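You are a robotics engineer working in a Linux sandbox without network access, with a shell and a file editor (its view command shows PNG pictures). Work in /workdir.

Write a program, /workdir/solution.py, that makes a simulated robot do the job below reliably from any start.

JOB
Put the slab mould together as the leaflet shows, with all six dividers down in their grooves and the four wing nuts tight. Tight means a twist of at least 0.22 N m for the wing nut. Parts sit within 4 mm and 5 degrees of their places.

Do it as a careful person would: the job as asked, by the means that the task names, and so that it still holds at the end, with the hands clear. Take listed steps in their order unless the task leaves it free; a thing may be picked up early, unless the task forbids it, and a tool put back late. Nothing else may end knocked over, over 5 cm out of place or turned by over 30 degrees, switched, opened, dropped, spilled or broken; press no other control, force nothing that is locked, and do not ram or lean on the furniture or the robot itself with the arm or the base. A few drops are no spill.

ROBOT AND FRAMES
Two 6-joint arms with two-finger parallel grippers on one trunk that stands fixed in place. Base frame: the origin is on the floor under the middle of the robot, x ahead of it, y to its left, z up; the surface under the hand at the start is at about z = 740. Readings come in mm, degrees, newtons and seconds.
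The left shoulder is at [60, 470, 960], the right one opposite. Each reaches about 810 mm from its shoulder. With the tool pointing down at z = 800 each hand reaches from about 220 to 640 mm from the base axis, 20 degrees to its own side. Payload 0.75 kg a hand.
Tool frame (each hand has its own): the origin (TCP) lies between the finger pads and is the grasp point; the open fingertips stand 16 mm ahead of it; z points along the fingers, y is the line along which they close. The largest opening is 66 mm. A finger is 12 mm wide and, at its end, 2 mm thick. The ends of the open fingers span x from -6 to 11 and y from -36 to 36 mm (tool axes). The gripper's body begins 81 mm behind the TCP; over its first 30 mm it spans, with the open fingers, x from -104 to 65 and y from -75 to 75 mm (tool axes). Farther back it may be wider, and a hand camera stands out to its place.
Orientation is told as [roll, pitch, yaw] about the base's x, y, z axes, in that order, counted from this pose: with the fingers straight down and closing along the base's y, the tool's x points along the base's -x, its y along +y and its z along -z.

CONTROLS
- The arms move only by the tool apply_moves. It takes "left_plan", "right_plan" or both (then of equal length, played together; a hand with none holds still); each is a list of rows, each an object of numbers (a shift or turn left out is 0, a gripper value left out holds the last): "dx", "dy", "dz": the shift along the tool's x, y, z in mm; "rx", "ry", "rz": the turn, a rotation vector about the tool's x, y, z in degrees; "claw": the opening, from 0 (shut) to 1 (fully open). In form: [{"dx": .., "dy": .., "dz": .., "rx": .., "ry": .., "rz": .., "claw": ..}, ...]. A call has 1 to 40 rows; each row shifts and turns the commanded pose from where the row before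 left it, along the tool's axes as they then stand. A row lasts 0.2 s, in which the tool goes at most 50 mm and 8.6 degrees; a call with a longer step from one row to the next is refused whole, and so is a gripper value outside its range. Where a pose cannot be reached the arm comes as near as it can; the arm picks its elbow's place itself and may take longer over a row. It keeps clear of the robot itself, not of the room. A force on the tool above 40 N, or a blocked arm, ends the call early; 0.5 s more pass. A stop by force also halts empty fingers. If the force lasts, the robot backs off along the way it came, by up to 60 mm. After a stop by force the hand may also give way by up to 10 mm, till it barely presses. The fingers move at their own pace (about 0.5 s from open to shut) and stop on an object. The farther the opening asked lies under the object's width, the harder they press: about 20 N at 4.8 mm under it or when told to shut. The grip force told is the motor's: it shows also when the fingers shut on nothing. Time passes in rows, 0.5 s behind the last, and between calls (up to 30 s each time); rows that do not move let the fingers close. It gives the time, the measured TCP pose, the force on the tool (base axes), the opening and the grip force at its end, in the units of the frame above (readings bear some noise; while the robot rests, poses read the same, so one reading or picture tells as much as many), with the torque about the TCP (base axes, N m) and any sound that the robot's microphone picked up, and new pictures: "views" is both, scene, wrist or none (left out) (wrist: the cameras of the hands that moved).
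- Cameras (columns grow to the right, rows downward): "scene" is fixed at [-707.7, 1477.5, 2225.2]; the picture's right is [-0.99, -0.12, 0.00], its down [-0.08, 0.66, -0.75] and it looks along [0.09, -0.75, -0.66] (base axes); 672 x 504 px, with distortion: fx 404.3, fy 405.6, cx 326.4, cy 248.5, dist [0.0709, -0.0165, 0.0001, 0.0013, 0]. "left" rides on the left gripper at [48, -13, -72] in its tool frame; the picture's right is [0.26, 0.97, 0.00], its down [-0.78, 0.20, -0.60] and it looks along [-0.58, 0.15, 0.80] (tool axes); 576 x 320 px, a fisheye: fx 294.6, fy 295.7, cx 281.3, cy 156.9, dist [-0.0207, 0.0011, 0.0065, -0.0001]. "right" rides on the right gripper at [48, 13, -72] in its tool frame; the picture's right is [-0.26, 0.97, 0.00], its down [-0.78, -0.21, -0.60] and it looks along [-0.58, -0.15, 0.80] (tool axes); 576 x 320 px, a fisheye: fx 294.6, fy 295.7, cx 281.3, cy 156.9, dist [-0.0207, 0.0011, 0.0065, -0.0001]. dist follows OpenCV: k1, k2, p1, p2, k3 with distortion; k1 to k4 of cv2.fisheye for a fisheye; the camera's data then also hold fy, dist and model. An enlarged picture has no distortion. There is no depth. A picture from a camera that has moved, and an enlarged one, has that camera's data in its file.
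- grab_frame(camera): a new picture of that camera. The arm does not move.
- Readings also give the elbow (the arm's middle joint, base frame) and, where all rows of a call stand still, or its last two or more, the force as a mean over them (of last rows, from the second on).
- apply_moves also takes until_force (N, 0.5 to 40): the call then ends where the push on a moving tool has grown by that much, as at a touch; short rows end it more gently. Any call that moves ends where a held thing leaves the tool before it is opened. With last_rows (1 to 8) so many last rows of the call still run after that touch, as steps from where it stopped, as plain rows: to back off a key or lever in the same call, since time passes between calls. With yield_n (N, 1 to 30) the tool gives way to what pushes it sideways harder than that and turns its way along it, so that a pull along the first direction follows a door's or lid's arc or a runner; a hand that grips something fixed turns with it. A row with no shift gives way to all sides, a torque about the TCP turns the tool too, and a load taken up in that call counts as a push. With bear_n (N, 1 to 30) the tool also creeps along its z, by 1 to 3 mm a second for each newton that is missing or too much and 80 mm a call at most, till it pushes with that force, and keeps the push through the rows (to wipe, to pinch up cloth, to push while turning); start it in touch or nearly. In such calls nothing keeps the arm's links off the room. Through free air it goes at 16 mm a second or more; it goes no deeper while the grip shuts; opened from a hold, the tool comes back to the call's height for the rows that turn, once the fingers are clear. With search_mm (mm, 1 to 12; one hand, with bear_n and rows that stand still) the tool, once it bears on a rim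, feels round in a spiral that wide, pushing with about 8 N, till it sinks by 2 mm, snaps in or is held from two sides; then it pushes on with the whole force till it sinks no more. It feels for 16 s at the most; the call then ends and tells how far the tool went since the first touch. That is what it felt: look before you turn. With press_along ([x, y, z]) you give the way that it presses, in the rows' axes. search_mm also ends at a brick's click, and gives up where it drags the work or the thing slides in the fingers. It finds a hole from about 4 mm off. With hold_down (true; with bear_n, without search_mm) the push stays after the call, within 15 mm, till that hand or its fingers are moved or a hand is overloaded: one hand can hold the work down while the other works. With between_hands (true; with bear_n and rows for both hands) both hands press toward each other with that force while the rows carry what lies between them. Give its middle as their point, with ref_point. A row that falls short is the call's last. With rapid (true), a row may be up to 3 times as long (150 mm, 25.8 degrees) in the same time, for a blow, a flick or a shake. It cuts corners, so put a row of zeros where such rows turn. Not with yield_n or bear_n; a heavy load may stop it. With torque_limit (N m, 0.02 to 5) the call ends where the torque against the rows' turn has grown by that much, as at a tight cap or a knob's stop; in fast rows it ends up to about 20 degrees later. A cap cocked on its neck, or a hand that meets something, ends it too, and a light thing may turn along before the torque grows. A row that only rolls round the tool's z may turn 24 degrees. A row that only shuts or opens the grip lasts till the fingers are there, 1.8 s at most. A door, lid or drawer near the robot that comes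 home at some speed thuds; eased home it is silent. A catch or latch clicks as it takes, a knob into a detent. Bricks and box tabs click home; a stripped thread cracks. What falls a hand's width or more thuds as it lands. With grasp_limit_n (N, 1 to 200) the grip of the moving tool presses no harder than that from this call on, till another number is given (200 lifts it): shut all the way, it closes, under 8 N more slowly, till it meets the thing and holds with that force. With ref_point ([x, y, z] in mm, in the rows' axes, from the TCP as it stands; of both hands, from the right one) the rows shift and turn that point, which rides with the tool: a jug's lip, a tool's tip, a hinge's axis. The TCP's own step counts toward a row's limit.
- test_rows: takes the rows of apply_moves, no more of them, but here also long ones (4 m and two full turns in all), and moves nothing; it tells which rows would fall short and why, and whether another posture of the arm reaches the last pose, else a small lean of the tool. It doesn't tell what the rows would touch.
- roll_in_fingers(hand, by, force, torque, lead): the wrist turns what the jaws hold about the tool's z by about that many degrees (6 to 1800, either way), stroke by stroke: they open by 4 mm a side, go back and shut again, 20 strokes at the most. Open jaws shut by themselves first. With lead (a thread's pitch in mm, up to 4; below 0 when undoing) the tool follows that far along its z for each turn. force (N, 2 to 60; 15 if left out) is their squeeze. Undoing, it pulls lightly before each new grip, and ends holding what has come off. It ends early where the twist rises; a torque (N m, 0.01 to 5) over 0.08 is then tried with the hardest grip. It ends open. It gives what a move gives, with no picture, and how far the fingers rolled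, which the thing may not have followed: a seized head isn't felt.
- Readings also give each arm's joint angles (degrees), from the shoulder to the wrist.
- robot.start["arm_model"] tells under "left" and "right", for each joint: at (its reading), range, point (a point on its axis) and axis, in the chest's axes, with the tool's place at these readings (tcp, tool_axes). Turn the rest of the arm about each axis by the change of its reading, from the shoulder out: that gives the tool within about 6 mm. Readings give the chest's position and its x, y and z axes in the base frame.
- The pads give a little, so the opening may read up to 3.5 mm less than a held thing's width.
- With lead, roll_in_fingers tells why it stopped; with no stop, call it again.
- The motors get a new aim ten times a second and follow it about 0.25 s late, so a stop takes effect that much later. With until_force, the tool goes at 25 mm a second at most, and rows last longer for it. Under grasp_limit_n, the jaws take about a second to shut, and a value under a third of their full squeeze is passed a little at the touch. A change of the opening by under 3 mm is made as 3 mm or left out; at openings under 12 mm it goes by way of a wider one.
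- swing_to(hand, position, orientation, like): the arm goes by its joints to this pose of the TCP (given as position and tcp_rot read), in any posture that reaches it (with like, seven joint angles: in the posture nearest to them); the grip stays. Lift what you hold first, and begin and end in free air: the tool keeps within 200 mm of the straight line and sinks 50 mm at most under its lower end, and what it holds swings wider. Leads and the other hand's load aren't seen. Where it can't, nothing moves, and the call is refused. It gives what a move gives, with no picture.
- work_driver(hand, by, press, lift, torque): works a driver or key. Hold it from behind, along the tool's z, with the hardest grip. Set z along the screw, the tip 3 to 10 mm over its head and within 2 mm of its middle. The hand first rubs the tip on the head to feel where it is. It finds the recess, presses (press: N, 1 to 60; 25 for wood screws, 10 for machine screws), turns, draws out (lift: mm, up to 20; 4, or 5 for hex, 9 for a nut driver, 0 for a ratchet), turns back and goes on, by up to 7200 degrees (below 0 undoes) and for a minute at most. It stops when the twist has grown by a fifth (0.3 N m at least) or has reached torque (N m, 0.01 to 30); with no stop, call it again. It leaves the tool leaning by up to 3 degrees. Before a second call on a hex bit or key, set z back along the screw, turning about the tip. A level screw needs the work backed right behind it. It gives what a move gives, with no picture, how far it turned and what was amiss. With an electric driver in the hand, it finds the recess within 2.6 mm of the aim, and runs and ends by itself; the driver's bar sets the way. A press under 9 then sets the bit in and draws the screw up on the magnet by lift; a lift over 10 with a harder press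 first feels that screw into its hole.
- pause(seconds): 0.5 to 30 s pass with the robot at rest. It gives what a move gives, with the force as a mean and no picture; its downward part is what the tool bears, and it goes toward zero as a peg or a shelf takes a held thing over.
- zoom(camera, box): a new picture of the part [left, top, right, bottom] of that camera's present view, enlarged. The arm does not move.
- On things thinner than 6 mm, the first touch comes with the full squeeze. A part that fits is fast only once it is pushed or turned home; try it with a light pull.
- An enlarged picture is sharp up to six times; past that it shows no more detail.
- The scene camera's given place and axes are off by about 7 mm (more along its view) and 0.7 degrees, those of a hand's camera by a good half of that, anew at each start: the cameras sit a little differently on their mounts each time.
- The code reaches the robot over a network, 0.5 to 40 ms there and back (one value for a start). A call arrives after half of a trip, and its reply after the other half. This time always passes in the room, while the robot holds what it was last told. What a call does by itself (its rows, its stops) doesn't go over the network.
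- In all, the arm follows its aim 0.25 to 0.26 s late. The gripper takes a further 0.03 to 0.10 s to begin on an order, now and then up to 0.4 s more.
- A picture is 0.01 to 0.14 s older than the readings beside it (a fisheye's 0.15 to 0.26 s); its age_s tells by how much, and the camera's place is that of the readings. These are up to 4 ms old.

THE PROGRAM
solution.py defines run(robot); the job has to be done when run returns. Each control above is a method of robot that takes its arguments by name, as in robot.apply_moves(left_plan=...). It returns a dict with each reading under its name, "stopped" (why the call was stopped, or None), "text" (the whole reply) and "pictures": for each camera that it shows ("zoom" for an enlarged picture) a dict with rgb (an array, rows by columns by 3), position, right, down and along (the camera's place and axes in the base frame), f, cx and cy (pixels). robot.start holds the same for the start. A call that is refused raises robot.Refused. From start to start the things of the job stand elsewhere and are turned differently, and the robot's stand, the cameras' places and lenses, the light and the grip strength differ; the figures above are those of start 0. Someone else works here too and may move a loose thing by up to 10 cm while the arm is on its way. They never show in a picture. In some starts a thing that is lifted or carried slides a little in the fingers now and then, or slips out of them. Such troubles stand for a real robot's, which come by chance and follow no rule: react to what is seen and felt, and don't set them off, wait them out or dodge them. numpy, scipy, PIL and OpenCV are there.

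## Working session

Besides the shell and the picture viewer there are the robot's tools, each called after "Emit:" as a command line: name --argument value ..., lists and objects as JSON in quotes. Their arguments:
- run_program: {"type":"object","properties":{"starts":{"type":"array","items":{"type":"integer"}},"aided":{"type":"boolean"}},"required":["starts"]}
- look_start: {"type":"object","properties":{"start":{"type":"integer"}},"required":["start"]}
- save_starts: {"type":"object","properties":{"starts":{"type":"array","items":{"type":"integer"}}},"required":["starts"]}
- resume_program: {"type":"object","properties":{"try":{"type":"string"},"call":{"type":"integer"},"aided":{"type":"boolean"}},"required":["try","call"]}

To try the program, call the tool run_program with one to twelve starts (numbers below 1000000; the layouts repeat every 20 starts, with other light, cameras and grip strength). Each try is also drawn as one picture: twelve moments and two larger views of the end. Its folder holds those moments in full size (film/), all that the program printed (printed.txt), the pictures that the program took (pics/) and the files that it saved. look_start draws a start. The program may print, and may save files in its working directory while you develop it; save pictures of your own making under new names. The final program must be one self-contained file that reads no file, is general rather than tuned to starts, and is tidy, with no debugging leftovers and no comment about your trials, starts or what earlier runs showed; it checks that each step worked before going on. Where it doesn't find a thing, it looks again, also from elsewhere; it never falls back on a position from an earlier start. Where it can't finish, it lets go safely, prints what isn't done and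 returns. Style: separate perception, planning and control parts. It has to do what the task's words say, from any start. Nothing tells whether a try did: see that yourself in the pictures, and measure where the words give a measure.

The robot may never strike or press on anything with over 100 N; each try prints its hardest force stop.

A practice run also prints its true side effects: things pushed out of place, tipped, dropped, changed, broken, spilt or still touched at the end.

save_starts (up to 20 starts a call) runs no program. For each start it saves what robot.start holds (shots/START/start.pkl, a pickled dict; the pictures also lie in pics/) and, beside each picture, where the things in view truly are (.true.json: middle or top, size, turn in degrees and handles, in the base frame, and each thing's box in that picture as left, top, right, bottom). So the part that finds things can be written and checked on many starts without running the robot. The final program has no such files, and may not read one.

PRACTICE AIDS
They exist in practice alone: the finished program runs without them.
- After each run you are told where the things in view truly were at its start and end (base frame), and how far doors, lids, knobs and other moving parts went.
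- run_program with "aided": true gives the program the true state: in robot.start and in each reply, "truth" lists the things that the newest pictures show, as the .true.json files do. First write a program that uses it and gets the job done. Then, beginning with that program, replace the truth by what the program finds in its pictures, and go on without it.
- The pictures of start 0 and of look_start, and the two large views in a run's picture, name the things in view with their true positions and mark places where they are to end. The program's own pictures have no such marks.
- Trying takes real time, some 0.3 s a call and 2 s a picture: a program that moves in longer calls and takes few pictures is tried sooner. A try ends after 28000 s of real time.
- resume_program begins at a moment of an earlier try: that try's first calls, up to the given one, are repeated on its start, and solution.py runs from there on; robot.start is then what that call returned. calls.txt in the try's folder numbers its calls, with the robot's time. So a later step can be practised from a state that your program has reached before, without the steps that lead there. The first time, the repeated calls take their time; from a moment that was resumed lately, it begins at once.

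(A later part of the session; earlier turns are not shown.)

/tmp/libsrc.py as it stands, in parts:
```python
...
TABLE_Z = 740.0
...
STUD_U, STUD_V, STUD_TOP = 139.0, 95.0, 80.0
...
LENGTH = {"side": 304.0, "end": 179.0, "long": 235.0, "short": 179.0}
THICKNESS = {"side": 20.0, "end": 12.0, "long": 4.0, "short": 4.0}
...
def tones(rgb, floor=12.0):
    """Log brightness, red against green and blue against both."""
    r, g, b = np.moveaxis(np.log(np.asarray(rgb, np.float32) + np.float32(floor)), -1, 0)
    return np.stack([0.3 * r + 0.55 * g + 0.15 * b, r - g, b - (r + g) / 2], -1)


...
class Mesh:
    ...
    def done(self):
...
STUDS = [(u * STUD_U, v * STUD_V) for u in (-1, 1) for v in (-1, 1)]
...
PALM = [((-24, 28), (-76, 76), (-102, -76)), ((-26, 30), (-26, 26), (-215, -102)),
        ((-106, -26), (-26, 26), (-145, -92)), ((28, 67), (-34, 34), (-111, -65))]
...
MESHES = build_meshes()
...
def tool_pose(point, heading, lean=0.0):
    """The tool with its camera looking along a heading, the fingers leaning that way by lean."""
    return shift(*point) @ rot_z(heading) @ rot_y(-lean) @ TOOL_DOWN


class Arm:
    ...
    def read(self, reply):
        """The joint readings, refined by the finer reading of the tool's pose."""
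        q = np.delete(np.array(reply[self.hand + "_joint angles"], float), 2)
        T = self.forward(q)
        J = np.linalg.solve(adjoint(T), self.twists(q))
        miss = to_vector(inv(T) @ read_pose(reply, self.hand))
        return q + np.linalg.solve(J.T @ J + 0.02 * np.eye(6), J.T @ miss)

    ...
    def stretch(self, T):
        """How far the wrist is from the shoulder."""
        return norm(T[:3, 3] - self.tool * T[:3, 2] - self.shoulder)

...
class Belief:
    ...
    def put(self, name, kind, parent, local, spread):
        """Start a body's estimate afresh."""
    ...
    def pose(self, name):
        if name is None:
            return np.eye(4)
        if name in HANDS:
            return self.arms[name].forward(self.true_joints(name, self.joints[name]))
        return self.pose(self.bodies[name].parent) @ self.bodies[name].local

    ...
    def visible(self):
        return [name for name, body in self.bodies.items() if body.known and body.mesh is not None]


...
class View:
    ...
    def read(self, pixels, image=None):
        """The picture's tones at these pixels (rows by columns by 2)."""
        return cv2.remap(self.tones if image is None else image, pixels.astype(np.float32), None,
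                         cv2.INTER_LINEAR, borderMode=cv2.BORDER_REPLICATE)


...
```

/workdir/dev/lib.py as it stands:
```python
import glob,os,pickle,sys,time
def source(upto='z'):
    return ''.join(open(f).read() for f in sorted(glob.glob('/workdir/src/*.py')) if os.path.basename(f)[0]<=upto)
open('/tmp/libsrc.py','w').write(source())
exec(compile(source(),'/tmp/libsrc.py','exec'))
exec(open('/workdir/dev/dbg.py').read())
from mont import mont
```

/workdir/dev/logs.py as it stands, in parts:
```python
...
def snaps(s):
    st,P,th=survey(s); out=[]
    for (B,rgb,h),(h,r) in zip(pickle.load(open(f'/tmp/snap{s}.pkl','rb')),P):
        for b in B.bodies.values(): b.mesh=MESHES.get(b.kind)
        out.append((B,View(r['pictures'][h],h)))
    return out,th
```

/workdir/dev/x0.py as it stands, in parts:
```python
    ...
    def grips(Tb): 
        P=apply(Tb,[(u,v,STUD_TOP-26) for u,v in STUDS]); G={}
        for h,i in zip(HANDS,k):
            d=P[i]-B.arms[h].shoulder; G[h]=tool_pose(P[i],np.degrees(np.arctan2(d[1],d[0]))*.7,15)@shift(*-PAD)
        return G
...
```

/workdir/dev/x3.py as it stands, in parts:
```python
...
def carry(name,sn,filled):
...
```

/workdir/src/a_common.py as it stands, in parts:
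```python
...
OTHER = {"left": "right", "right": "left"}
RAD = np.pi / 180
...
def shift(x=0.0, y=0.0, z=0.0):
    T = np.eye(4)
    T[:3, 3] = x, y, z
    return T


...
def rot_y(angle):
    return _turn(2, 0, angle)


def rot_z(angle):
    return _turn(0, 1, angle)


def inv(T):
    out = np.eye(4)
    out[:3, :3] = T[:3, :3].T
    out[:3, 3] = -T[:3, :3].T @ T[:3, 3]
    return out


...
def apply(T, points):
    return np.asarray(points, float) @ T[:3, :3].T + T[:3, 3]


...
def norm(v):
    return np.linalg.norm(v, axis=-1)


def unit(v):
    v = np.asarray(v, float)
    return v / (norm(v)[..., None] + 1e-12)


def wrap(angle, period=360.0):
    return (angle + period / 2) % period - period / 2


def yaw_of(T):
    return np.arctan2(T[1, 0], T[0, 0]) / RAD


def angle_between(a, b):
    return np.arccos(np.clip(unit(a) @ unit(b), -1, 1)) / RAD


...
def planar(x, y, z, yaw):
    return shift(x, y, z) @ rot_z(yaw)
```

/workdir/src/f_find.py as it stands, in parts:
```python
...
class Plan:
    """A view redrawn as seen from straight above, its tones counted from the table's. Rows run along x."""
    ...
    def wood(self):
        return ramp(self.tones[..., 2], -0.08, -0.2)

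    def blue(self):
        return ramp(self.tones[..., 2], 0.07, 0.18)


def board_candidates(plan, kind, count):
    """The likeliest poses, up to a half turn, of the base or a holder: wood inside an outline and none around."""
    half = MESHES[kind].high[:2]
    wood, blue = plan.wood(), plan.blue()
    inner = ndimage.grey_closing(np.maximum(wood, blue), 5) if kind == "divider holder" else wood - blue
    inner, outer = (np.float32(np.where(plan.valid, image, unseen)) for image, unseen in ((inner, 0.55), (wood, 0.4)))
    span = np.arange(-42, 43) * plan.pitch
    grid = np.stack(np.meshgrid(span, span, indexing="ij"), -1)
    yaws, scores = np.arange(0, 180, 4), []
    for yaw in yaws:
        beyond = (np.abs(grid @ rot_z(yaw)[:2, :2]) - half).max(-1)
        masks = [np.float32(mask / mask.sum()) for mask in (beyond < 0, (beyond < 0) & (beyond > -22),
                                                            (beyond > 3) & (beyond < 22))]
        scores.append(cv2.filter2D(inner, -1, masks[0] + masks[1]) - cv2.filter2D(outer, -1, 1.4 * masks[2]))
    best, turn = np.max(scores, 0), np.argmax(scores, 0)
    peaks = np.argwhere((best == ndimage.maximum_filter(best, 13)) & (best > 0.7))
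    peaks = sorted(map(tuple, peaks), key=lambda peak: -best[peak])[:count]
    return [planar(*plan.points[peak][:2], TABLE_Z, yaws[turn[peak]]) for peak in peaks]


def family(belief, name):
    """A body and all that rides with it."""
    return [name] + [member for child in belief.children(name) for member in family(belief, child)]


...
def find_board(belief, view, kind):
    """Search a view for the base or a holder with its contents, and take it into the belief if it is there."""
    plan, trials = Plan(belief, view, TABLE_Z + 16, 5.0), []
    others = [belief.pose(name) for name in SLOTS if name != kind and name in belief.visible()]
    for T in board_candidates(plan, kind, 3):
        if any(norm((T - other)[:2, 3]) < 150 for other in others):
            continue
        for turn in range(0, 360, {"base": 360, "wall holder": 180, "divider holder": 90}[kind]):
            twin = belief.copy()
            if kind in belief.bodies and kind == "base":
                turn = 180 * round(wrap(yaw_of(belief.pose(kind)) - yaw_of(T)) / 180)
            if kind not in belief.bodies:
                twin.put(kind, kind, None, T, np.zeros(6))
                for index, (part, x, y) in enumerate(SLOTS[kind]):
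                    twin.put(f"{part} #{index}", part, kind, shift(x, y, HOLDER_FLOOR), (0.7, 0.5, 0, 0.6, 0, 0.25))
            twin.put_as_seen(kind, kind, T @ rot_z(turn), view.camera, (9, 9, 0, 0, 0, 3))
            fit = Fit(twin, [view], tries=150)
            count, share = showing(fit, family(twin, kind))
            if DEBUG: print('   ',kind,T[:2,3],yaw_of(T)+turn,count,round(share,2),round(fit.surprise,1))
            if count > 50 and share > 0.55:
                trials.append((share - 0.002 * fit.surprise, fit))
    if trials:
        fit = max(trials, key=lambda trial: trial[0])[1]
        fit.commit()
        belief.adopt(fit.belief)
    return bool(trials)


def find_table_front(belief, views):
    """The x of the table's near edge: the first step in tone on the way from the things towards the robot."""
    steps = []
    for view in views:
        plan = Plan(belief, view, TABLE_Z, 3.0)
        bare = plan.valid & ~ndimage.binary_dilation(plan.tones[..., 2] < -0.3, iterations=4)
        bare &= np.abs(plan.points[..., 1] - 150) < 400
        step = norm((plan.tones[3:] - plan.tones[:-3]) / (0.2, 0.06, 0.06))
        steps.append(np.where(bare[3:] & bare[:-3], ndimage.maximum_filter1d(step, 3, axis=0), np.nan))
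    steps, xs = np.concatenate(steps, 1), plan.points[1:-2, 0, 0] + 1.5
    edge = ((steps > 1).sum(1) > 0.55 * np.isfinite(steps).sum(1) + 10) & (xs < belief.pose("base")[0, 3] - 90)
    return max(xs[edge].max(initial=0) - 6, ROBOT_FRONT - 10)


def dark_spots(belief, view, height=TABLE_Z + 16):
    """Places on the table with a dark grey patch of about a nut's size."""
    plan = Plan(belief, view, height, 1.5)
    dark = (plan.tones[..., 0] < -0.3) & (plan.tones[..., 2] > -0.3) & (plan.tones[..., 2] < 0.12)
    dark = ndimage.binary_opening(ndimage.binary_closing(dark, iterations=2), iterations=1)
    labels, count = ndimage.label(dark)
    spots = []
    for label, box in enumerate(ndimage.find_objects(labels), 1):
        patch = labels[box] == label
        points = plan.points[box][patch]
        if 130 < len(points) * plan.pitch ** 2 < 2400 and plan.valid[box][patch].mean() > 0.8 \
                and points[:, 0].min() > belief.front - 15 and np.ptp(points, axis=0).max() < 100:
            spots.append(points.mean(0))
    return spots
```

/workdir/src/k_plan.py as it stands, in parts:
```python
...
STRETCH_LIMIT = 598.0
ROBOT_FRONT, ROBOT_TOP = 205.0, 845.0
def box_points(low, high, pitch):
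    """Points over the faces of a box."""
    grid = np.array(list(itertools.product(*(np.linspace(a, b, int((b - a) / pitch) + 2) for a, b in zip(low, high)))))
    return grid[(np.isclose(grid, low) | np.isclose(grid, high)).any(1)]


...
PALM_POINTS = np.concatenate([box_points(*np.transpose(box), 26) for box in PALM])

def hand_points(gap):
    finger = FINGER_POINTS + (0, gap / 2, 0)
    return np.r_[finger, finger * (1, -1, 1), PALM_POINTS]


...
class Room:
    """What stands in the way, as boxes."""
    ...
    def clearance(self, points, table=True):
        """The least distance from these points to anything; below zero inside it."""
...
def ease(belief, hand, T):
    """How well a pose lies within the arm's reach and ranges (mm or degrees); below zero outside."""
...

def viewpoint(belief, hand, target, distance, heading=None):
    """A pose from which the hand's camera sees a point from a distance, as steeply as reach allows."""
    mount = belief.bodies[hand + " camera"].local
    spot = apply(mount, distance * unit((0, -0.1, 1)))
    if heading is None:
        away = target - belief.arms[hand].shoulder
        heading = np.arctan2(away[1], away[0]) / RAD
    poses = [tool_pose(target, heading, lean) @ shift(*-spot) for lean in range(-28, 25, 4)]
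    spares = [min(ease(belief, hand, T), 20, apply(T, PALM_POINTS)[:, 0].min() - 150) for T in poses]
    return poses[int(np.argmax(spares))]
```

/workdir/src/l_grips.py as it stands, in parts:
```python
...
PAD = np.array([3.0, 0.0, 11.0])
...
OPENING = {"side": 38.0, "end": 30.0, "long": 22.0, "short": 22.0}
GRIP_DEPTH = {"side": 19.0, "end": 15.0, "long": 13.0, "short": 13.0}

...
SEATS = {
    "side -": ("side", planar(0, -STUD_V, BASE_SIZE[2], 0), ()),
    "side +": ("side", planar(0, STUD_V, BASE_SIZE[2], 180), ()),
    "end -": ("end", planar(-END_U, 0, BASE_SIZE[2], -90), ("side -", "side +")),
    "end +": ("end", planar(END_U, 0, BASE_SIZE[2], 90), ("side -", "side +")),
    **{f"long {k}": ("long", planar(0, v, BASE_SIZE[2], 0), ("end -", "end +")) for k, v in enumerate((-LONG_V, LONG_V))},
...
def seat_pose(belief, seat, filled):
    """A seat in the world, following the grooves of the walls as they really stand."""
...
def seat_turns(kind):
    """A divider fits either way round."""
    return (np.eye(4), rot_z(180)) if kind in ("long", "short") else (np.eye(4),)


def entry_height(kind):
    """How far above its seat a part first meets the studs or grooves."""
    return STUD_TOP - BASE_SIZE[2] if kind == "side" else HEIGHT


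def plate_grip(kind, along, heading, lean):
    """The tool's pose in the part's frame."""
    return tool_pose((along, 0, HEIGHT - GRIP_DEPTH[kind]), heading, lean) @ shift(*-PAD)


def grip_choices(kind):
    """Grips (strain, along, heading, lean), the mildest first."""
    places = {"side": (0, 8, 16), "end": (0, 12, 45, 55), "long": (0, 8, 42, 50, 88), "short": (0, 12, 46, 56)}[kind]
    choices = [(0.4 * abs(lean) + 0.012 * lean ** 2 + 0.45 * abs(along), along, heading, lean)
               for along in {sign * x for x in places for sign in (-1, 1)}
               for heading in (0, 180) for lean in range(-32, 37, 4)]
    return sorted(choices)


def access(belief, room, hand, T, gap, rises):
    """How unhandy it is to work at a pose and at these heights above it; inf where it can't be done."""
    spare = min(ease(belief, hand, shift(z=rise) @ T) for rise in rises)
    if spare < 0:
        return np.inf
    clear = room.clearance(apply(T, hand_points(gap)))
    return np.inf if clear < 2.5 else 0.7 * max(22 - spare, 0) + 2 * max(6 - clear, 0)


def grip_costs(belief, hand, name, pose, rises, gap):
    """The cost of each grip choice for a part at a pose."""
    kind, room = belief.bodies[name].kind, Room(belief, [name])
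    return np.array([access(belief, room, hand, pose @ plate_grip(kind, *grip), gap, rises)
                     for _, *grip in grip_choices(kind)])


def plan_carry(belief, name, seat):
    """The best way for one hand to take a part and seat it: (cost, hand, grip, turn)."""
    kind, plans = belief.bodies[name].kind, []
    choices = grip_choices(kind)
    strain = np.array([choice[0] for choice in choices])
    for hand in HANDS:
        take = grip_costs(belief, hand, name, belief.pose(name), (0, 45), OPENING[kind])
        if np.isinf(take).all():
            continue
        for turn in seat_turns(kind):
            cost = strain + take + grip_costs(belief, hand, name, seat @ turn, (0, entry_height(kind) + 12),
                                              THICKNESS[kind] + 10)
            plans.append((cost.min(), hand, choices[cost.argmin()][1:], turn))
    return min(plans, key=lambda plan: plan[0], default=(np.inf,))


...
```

```bash
cd /workdir; python3 - <<'E'
s=open('src/f_find.py').read()
a=s.index('def find_table_front'); b=s.index('def dark_spots')
s=s[:a]+'''def table_front(belief, view):
    """The x of the table's near edge: the first step in tone on the way from the base towards the robot."""
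    plan = Plan(belief, view, TABLE_Z, 3.0)
    bare = plan.valid & ~ndimage.binary_dilation(plan.tones[..., 2] < -0.3, iterations=4)
    bare &= np.abs(plan.points[..., 1] - 150) < 400
    bare, xs = bare[3:] & bare[:-3], plan.points[1:-2, 0, 0] + 1.5
    step = ndimage.maximum_filter1d(norm((plan.tones[3:] - plan.tones[:-3]) / (0.2, 0.06, 0.06)), 3, axis=0)
    edge = ((bare & (step > 1)).sum(1) > 0.55 * bare.sum(1) + 10) & (xs < belief.pose("base")[0, 3] - 130)
    return max(xs[edge].max(initial=0) - 6, ROBOT_FRONT - 10)


'''+s[b:]
s=s.replace('''    wood, blue = plan.wood(), plan.blue()
    inner = ndimage.grey_closing(np.maximum(wood, blue), 5) if kind == "divider holder" else wood - blue
''','''    wood = plan.wood()
    inner = ndimage.grey_closing(np.maximum(wood, plan.blue()), 5)
''')
s=s.replace("            if DEBUG: print('   ',kind,T[:2,3],yaw_of(T)+turn,count,round(share,2),round(fit.surprise,1))\n","")
open('src/f_find.py','w').write(s)

s=open('src/k_plan.py').read()
a=s.index('def viewpoint')
s=s[:a]+'''def viewpoint(belief, hand, target, distance, heading=None, leans=range(-28, 25, 4)):
    """A pose from which the hand's camera sees a point from a distance, at the first lean that is handy."""
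    spot = apply(belief.bodies[hand + " camera"].local, distance * unit((0, -0.1, 1)))
    if heading is None:
        heading = bearing(belief.arms[hand].shoulder, target)
    poses = [tool_pose(target, heading, lean) @ shift(*-spot) for lean in leans]
    spares = [min(ease(belief, hand, T), 20, apply(T, PALM_POINTS)[:, 0].min() - 150) for T in poses]
    return poses[int(np.argmax(spares))]


def hands_apart(first, second, gap=30.0):
    """The least distance between two hands at these poses."""
    points, least = hand_points(gap), np.inf
    for T in (inv(first) @ second, inv(second) @ first):
        d = np.abs(apply(T, points)[:, None] - HAND_BOXES.mean(2)) - np.ptp(HAND_BOXES, axis=2) / 2
        least = min(least, (norm(np.maximum(d, 0)) + np.minimum(d.max(-1), 0)).min())
    return least
'''
s=s.replace('''

def hand_points(gap):''','''HAND_BOXES = np.array(PALM + [((-17, 17), (-35, 35), (-28, 16)), ((-28, 33), (-42, 42), (-76, -28))], float)


def hand_points(gap):''')
open('src/k_plan.py','w').write(s)

s=open('src/a_common.py').read()
s=s.replace('''def angle_between''','''def bearing(start, end):
    return np.arctan2(end[1] - start[1], end[0] - start[0]) / RAD


def angle_between''')
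open('src/a_common.py','w').write(s)

s=open('src/l_grips.py').read()
a=s.index('def grip_choices')
s=s[:a]+'''def grip_choices(kind):
    """Grips (strain, pose in the part's frame) to seat a part with, the mildest first."""
    places = {"side": (0, 8, 16), "end": (0, 12, 30, 45), "long": (0, 8, 42, 50), "short": (0, 12, 46)}[kind]
    choices = [(0.4 * abs(lean) + 0.012 * lean ** 2 + 0.3 * abs(along) + 0.01 * along ** 2, along, heading, lean)
               for along in {sign * x for x in places for sign in (-1, 1)}
               for heading in (0, 180) for lean in range(-32, 37, 4)]
    return [(strain, plate_grip(kind, *grip)) for strain, *grip in sorted(choices)]


def passing_grips(kind):
    """Grips (strain, pose) near a part's end and leaning outward, which leave room for the other hand."""
    along = {"side": 60, "end": 72, "long": 92, "short": 76}[kind]
    return [(0.4 * lean, plate_grip(kind, side * along, heading, -lean * side * (-1 if heading else 1)))
            for lean in range(8, 45, 4) for side in (-1, 1) for heading in (0, 180)]


def access(belief, room, hand, T, gap, rises):
    """How unhandy it is to work at a pose and at these heights above it; inf where it can't be done."""
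    spare = np.inf
    for rise in rises:
        spare = min(spare, ease(belief, hand, shift(z=rise) @ T))
        if spare < 0:
            return np.inf
    clear = room.clearance(apply(T, hand_points(gap)))
    return np.inf if clear < 2.5 else 0.7 * max(22 - spare, 0) + 2 * max(6 - clear, 0)


class Carry:
    """How a part gets into its seat: who holds it where, which way round it goes, and who fetches it."""

    def __init__(self, cost=np.inf, name=None, hand=None, grip=None, turn=None, giver_grip=None, meeting=None):
        self.cost, self.name, self.hand, self.grip, self.turn = cost, name, hand, grip, turn
        self.giver_grip, self.meeting = giver_grip, meeting


def seating_cost(belief, room, hand, kind, seat, grip):
    """The cost of seating a part with a grip, and the better way round for it."""
    return min(((access(belief, room, hand, seat @ turn @ grip, THICKNESS[kind] + 10, (0, entry_height(kind) + 14)), turn)
                for turn in seat_turns(kind)), key=lambda option: option[0])


def meeting_place(belief, kind, grips):
    """A pose in the air for a part at which both hands reach their grips on it, or None."""
    corners = [(x * LENGTH[kind] / 2, 0, 0) for x in (-1, 1)]
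    yaw = 90 if grips["left"][0, 3] > grips["right"][0, 3] else -90
    middle = (grips["left"] + grips["right"])[:3, 3] / 2
    best = (0, None)
    for x, y, turn, pitch in itertools.product((300, 340), (0, -40, 40), range(-45, 46, 15), (0, -12, 12)):
        T = planar(x, y, 0, yaw + turn) @ rot_y(pitch) @ shift(*-middle)
        T = shift(z=TABLE_Z + STUD_TOP + 30 - apply(T, corners)[:, 2].min()) @ T
        poses = [(hand, shift(z=rise) @ T @ grip) for hand, grip in grips.items() for rise in (0, 55)]
        spare = min(min(ease(belief, *pose) for pose in poses), 30) - 0.03 * abs(turn) - 0.2 * abs(pitch)
        best = max(best, (spare, T), key=lambda option: option[0])
    return best[1]


def plan_carry(belief, names, seat):
    """The best way to bring one of these parts to a seat, with one hand or by way of the other."""
    kind, best = belief.bodies[names[0]].kind, Carry()
    rooms, room = {name: Room(belief, [name]) for name in names}, Room(belief, names)

    def taking(name, hand, grip):
        return access(belief, rooms[name], hand, belief.pose(name) @ grip, OPENING[kind], (0, 45))

    seatings = []
    for (strain, grip), hand in itertools.product(grip_choices(kind), HANDS):
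        if strain < best.cost:
            cost, turn = seating_cost(belief, room, hand, kind, seat, grip)
            if cost < np.inf:
                seatings.append((strain + cost, hand, grip, turn))
                for name in names:
                    best = min(best, Carry(strain + cost + taking(name, hand, grip), name, hand, grip, turn),
                               key=lambda carry: carry.cost)
    if best.cost < PASSING_COST:
        return best
    fetches = [(strain + taking(name, hand, grip), hand, grip, name) for strain, grip in passing_grips(kind)
               for hand in HANDS for name in names]
    pairs = [(PASSING_COST + seating[0] + fetch[0], seating[1:], fetch[2:])
             for seating in sorted(seatings, key=lambda option: option[0])[:60]
             for fetch in fetches if fetch[0] < np.inf and fetch[1] != seating[1]]
    for cost, (hand, grip, turn), (giver_grip, name) in sorted(pairs, key=lambda pair: pair[0]):
        if cost >= best.cost:
            break
        if min(hands_apart(giver_grip, shift(z=rise) @ grip) for rise in (0, 25, 55)) > HAND_SPACING:
            meeting = meeting_place(belief, kind, {hand: grip, OTHER[hand]: giver_grip})
            if meeting is not None:
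                return Carry(cost, name, hand, grip, turn, giver_grip, meeting)
    return best
'''
s=s.replace('''GRIP_DEPTH = {''','''PASSING_COST, HAND_SPACING = 30.0, 16.0
GRIP_DEPTH = {''')
open('src/l_grips.py','w').write(s)
E
cat > src/l_haul.py <<'E'
# ----------------------------------------------------------------------------
# Planning: hauling the base by two studs to where the nuts can be turned
# ----------------------------------------------------------------------------

STUD_GRIP_Z = STUD_TOP - 28.0


def holder_outlines(belief):
    return np.concatenate([apply(belief.pose(name), box_points(*MESHES[name].solids[0] * (1, 1, 0), 12))[:, :2]
                           for name in ("wall holder", "divider holder") if name in belief.visible()])


def base_clearance(centres, yaw, obstacles):
    d = np.abs((obstacles - centres[:, None]) @ rot_z(yaw)[:2, :2]) - MESHES["base"].high[:2]
    return (norm(np.maximum(d, 0)) + np.minimum(d.max(-1), 0)).min(1)


def spot_costs(belief, centres, yaw, obstacles):
    """How ill these places suit the base: studs far from both shoulders, things close by, overhang."""
    R = rot_z(yaw)[:2, :2]
    shoulders = np.array([belief.arms[hand].shoulder[:2] for hand in HANDS])
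    far = norm((centres[:, None] + np.array(STUDS) @ R.T)[:, :, None] - shoulders).min(2).max(1)
    clear = base_clearance(centres, yaw, obstacles)
    near_edge = centres[:, 0] - np.abs(R[0]) @ MESHES["base"].high[:2]
    overhang = belief.front - near_edge
    return (np.maximum(overhang + 12, 0) + 0.5 * np.maximum(far - 555, 0) + 3 * np.maximum(far - 580, 0)
            + 0.6 * np.maximum(28 - clear, 0) + 3 * np.maximum(14 - clear, 0) + 0.15 * abs(wrap(yaw - 90, 180))
            + 0.06 * centres[:, 0] + 0.03 * np.abs(centres[:, 1] - 30)
            + 3 * np.maximum(ROBOT_FRONT + 50 - near_edge, 0) + 3 * np.maximum(overhang - 55, 0))


def densified(corners):
    """Places (x, y, yaw) in short steps through these corners."""
    return np.concatenate([np.linspace(a, b, int(max(norm(b[:2] - a[:2]) / 8, abs(b[2] - a[2]) / 3)) + 1, False)
                           for a, b in zip(corners, corners[1:])] + [corners[-1:]])


def plan_haul(belief, tolerance):
    """Places (x, y, yaw) that lead the base to the best spot; None if it stands well enough."""
    T, obstacles = belief.pose("base"), holder_outlines(belief)
    now = np.r_[T[:2, 3], yaw_of(T)]
    centres = np.stack(np.meshgrid(np.arange(340, 560, 5.0), now[1] + np.arange(-110, 111, 5.0)), -1).reshape(-1, 2)
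    yaws = now[2] + wrap(np.arange(72, 109, 3) - now[2], 180)
    costs = np.array([spot_costs(belief, centres, yaw, obstacles) + 0.02 * abs(yaw - now[2])
                      + 0.01 * norm(centres - now[:2]) for yaw in yaws])
    if spot_costs(belief, now[None, :2], now[2], obstacles)[0] < costs.min() + tolerance:
        return None
    k, n = np.unravel_index(costs.argmin(), costs.shape)
    goal = np.r_[centres[n], yaws[k]]

    def badness(path):
        clear = np.array([base_clearance(place[None, :2], place[2], obstacles)[0] for place in path])
        rear = [place[0] + np.abs(rot_z(place[2])[0, :2]) @ MESHES["base"].high[:2] for place in path]
        return (np.maximum(14 - clear, 0).sum() + np.maximum(np.subtract(rear, belief.back - 8), 0).sum()
                + 0.03 * norm(np.diff(path, axis=0)).sum())

    vias = [(x, y) for x in (goal[0], goal[0] + 25, goal[0] + 50, now[0]) for y in (now[1], *(goal[1] + np.arange(-40, 41, 10)))]
    paths = [np.array([now, goal])] + [np.array([now, (*via, now[2]), (*via, goal[2]), goal]) for via in vias]
    return min(map(densified, paths), key=badness)


def stud_grip(place, stud, heading, lean):
    return tool_pose(apply(planar(*place[:2], TABLE_Z, place[2]), (*stud, STUD_GRIP_Z)), heading, lean) @ shift(*-PAD)


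def plan_stage(belief, path):
    """The longest first part of a path that two hands can haul, and each one's (stud, heading, lean).

    The jaws should close along the way that their stud goes, so that the pull does not rest on friction.
    """
    room = Room(belief, family(belief, "base"))
    count = max(int((np.abs(path[:, 2] - path[0, 2]) < 42).sum()), 2)
    while count >= 2:
        places, options = path[[0, count // 2, count - 1]], {hand: [] for hand in HANDS}
        for hand, stud in itertools.product(HANDS, STUDS):
            track = np.array([stud_grip(place, stud, 0, 0)[:2, 3] for place in path[:count]])
            moves, costs = np.diff(track, axis=0), []
            ahead = bearing(belief.arms[hand].shoulder, track[0])
            for heading, lean in itertools.product(ahead + np.arange(-90, 91, 15), range(0, 37, 6)):
                poses = [stud_grip(place, stud, heading, lean) for place in places]
                if all(belief.arms[hand].stretch(T) < STRETCH_LIMIT for T in poses):
                    sideways = np.abs(moves @ rot_z(heading)[:2, 0]).sum() / (norm(moves).sum() + 1e-9)
                    cost = 30 * sideways ** 2 + 0.3 * lean + sum(access(belief, room, hand, T, 40, (0, 50)) / 3
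                                                                 for T in poses)
                    costs.append((cost, (stud, heading, lean), poses))
            options[hand] += sorted((c for c in costs if c[0] < np.inf), key=lambda option: option[0])[:10]
        for left, right in sorted(itertools.product(*options.values()), key=lambda pair: pair[0][0] + pair[1][0]):
            if left[1][0] != right[1][0] and left[2][0][1, 3] > right[2][0][1, 3] + 60 \
                    and min(hands_apart(A, B, 40) for A, B in zip(left[2], right[2])) > 30:
                return path[:count], {"left": left[1], "right": right[1]}
        count = count * 2 // 3
    return None, None
E
cat > /tmp/b.py <<'E'
import sys; sys.path.insert(0,'/workdir/dev')
import lib; from logs import *
for s in ([int(a) for a in sys.argv[1:]] or range(20)):
    S,th=snaps(s); B=S[-1][0]; B.front=np.median([table_front(b,v) for b,v in (S[1],S[2],S[5],S[6])]); t0=time.time()
    B.back=apply(B.pose('base'),MESHES['base'].tris.reshape(-1,3))[:,0].max()+15
    o=[]
    for k in range(6):
        path=plan_haul(B,6)
        if path is None: break
        part,g=plan_stage(B,path)
        if part is None: o.append('FAIL'); break
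        o.append(f"{part[-1].round()}"+''.join(f" {h[0]}{int(v[1])}/{v[2]}" for h,v in g.items()))
        B.put('base','base',None,planar(*part[-1][:2],TABLE_Z,part[-1][2]),np.zeros(6))
    print(s,round(B.front),round(time.time()-t0,1),*o); t0=time.time(); filled={}; o=[]
    for sn,(kind,local,_) in SEATS.items():
        names=[n for n in B.visible() if B.bodies[n].kind==kind and n not in filled.values()]
        c=plan_carry(B,names,seat_pose(B,sn,filled))
        if c.name is None: o.append(sn+' NONE'); c.name=names[0]; c.turn=np.eye(4)
        else:
            f=lambda G:f"{apply(G,PAD)[0]:.0f}/{np.degrees(np.arcsin(G[0,2])):.0f}"
            o.append(f"{c.hand[0]}{c.cost:.0f}:{f(c.grip)}"+(f"<{f(c.giver_grip)}" if c.meeting is not None else ''))
        B.put(c.name,kind,'base',local@c.turn,np.zeros(6)); filled[sn]=c.name
    print('     ',round(time.time()-t0,1),*o,flush=True)
E
python3 /tmp/b.py
```

```text
0 200 7.6 [370.  28.  90.] l-90/0 r93/0
      3.1 l8:0/-12 l0:0/0 r49:0/-4<-72/44 l0:0/0 r8:0/-12 r2:0/-4 r0:0/0 r1:0/0 r17:0/-16 l56:0/20<76/-28
1 340 11.2 [455.  73.  49.] l-3/0 r61/0 [405.  43.  90.] l-58/0 r34/0
      3.0 l14:0/-16 l0:0/0 l49:-12/32 l0:0/0 r17:0/24 r7:0/12 r0:0/0 r9:0/-16 r46:0/28 l60:0/0<-76/44
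2 243 7.5 [370.  60.  90.] l-81/0 r95/0
      1.8 l2:0/-4 l0:0/0 l22:0/20 l0:0/0 r14:0/-20 r7:0/-12 r0:0/0 r10:0/-12 r42:0/-28 l68:0/-16<-76/40
3 195 7.1 [405. 107.  75.] l55/0 r70/0
      8.9 l8:0/-12 l0:0/0 l2:0/4 l3:0/-4 r32:-8/28 r24:0/-28 r27:0/-20 l54:0/20<76/-28 l54:0/20<76/-28 l59:0/24<76/-24
4 296 7.0 [390. 217.  90.] l-114/0 r65/18
      7.6 l0:0/0 l0:0/0 l0:0/0 l0:0/0 l44:0/0<-92/36 l44:0/0<-92/36 l48:0/0<-76/44 l48:0/0<-76/44 l48:0/0<-76/44 l48:0/0<-76/44
5 290 7.0 [370. 197.  90.] l-93/0 r84/24
      7.3 l0:0/0 l0:0/0 l0:0/0 l0:0/0 l44:0/0<-92/36 l44:0/0<-92/36 l48:0/0<-76/44 l48:0/0<-76/44 l48:0/0<-76/44 l51:0/0<-76/44
6 195 7.1 [410. 118.  72.] l-80/0 r73/0
      10.4 l8:0/-12 l0:0/0 l0:0/0 l5:0/0 r36:-8/32 r29:0/28 l52:0/-8<-76/44 l52:0/-8<-76/44 l52:0/-8<-76/44 l62:0/-16<-76/40
7 292 7.2 [425.  27.  87.] l-82/0 r90/0
      3.4 l31:0/-24 l0:0/0 r49:0/-4<-72/44 l0:0/0 r17:0/-20 r7:0/-12 r0:0/0 r10:0/-16 r38:0/-28 l57:0/-16<-76/40
8 244 7.1 [370.  55.  90.] l-85/0 r96/0
      1.6 l4:0/-4 l0:0/0 l23:0/20 l0:0/0 r13:0/-20 r5:0/-8 r0:0/0 r7:0/-12 r39:0/-28 l54:0/-8<-76/44
9 242 7.2 [370.  50.  90.] l-71/0 r94/0
      1.3 l4:0/-8 l0:0/0 l26:0/20 l0:0/0 r12:0/-16 r4:0/-8 r0:0/0 r7:0/-8 r32:0/-24 l55:0/-8<-76/44
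10 248 7.0 [380.  74.  87.] l-79/0 r94/0
      2.7 l3:0/-4 l0:0/0 l13:0/16 l0:0/0 r20:0/24 r9:0/16 r2:0/-4 r20:0/-20 l48:0/0<-76/44 l48:0/0<-76/44
11 238 7.2 [370. 233.  90.] l77/0 r74/18
      7.4 l0:0/0 l0:0/0 l0:0/0 l1:0/0 l14:0/16 l30:0/24 l49:0/-12<-76/32 l49:0/-12<-76/32 l49:0/-12<-76/32 l49:0/-12<-76/32
12 244 7.4 [365.  94.  90.] l-78/0 r97/0
      2.4 l0:0/0 l0:0/0 l6:0/8 l0:0/0 r26:0/24 r14:0/20 r5:0/-8 r26:0/-20 l48:0/0<-76/44 l48:0/0<-76/44
13 243 7.2 [370.  43.  90.] l-101/0 r89/0
      1.3 l5:0/-8 l0:0/0 l32:-12/20 l0:0/0 r9:0/-16 r4:0/-8 r0:0/0 r4:0/-8 r25:0/-20 l48:0/8<76/-36
14 243 7.2 [370.  63.  90.] l-101/0 r79/0
      3.4 l2:0/-4 l0:0/0 l19:0/20 l0:0/0 r16:0/-20 r7:0/-12 r0:0/0 r11:0/-16 l52:0/-8<-76/44 l56:0/-16<-76/40
15 296 7.4 [425.  49.  84.] l-96/0 r90/0
      3.6 l27:0/-24 l0:0/0 l33:-12/24 l0:0/0 r21:0/24 r10:0/-16 r2:0/-4 r22:0/-20 l48:0/-8<-76/36 l53:0/-8<-76/36
16 237 7.5 [370.  57.  90.] l-84/0 r96/0
      1.7 l3:0/-4 l0:0/0 l22:0/20 l0:0/0 r14:0/-20 r6:0/-8 r0:0/0 r8:0/-12 r40:0/-28 l64:0/-8<-76/44
17 236 7.7 [370.  58.  90.] l-82/0 r97/0
      2.3 l2:0/-4 l0:0/0 l21:0/20 l0:0/0 r16:0/-20 r7:0/-12 r0:0/0 r10:0/-12 r42:0/-28 l58:0/-16<-76/40
18 296 7.4 [420.  14.  90.] l-80/0 r103/0
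      2.9 l29:8/-24 l0:0/0 r49:0/-4<-72/44 l0:0/0 r15:0/20 r4:0/-8 r0:0/0 r6:0/-8 r23:0/-20 l56:0/0<-76/44
19 236 7.8 [370.  30.  90.] l-85/0 r93/0
      2.4 l8:0/-12 l0:0/0 r49:0/-4<-72/44 l0:0/0 r7:0/-12 r2:0/-4 r0:0/0 r1:0/0 r17:0/-20 l55:0/0<-76/44
```

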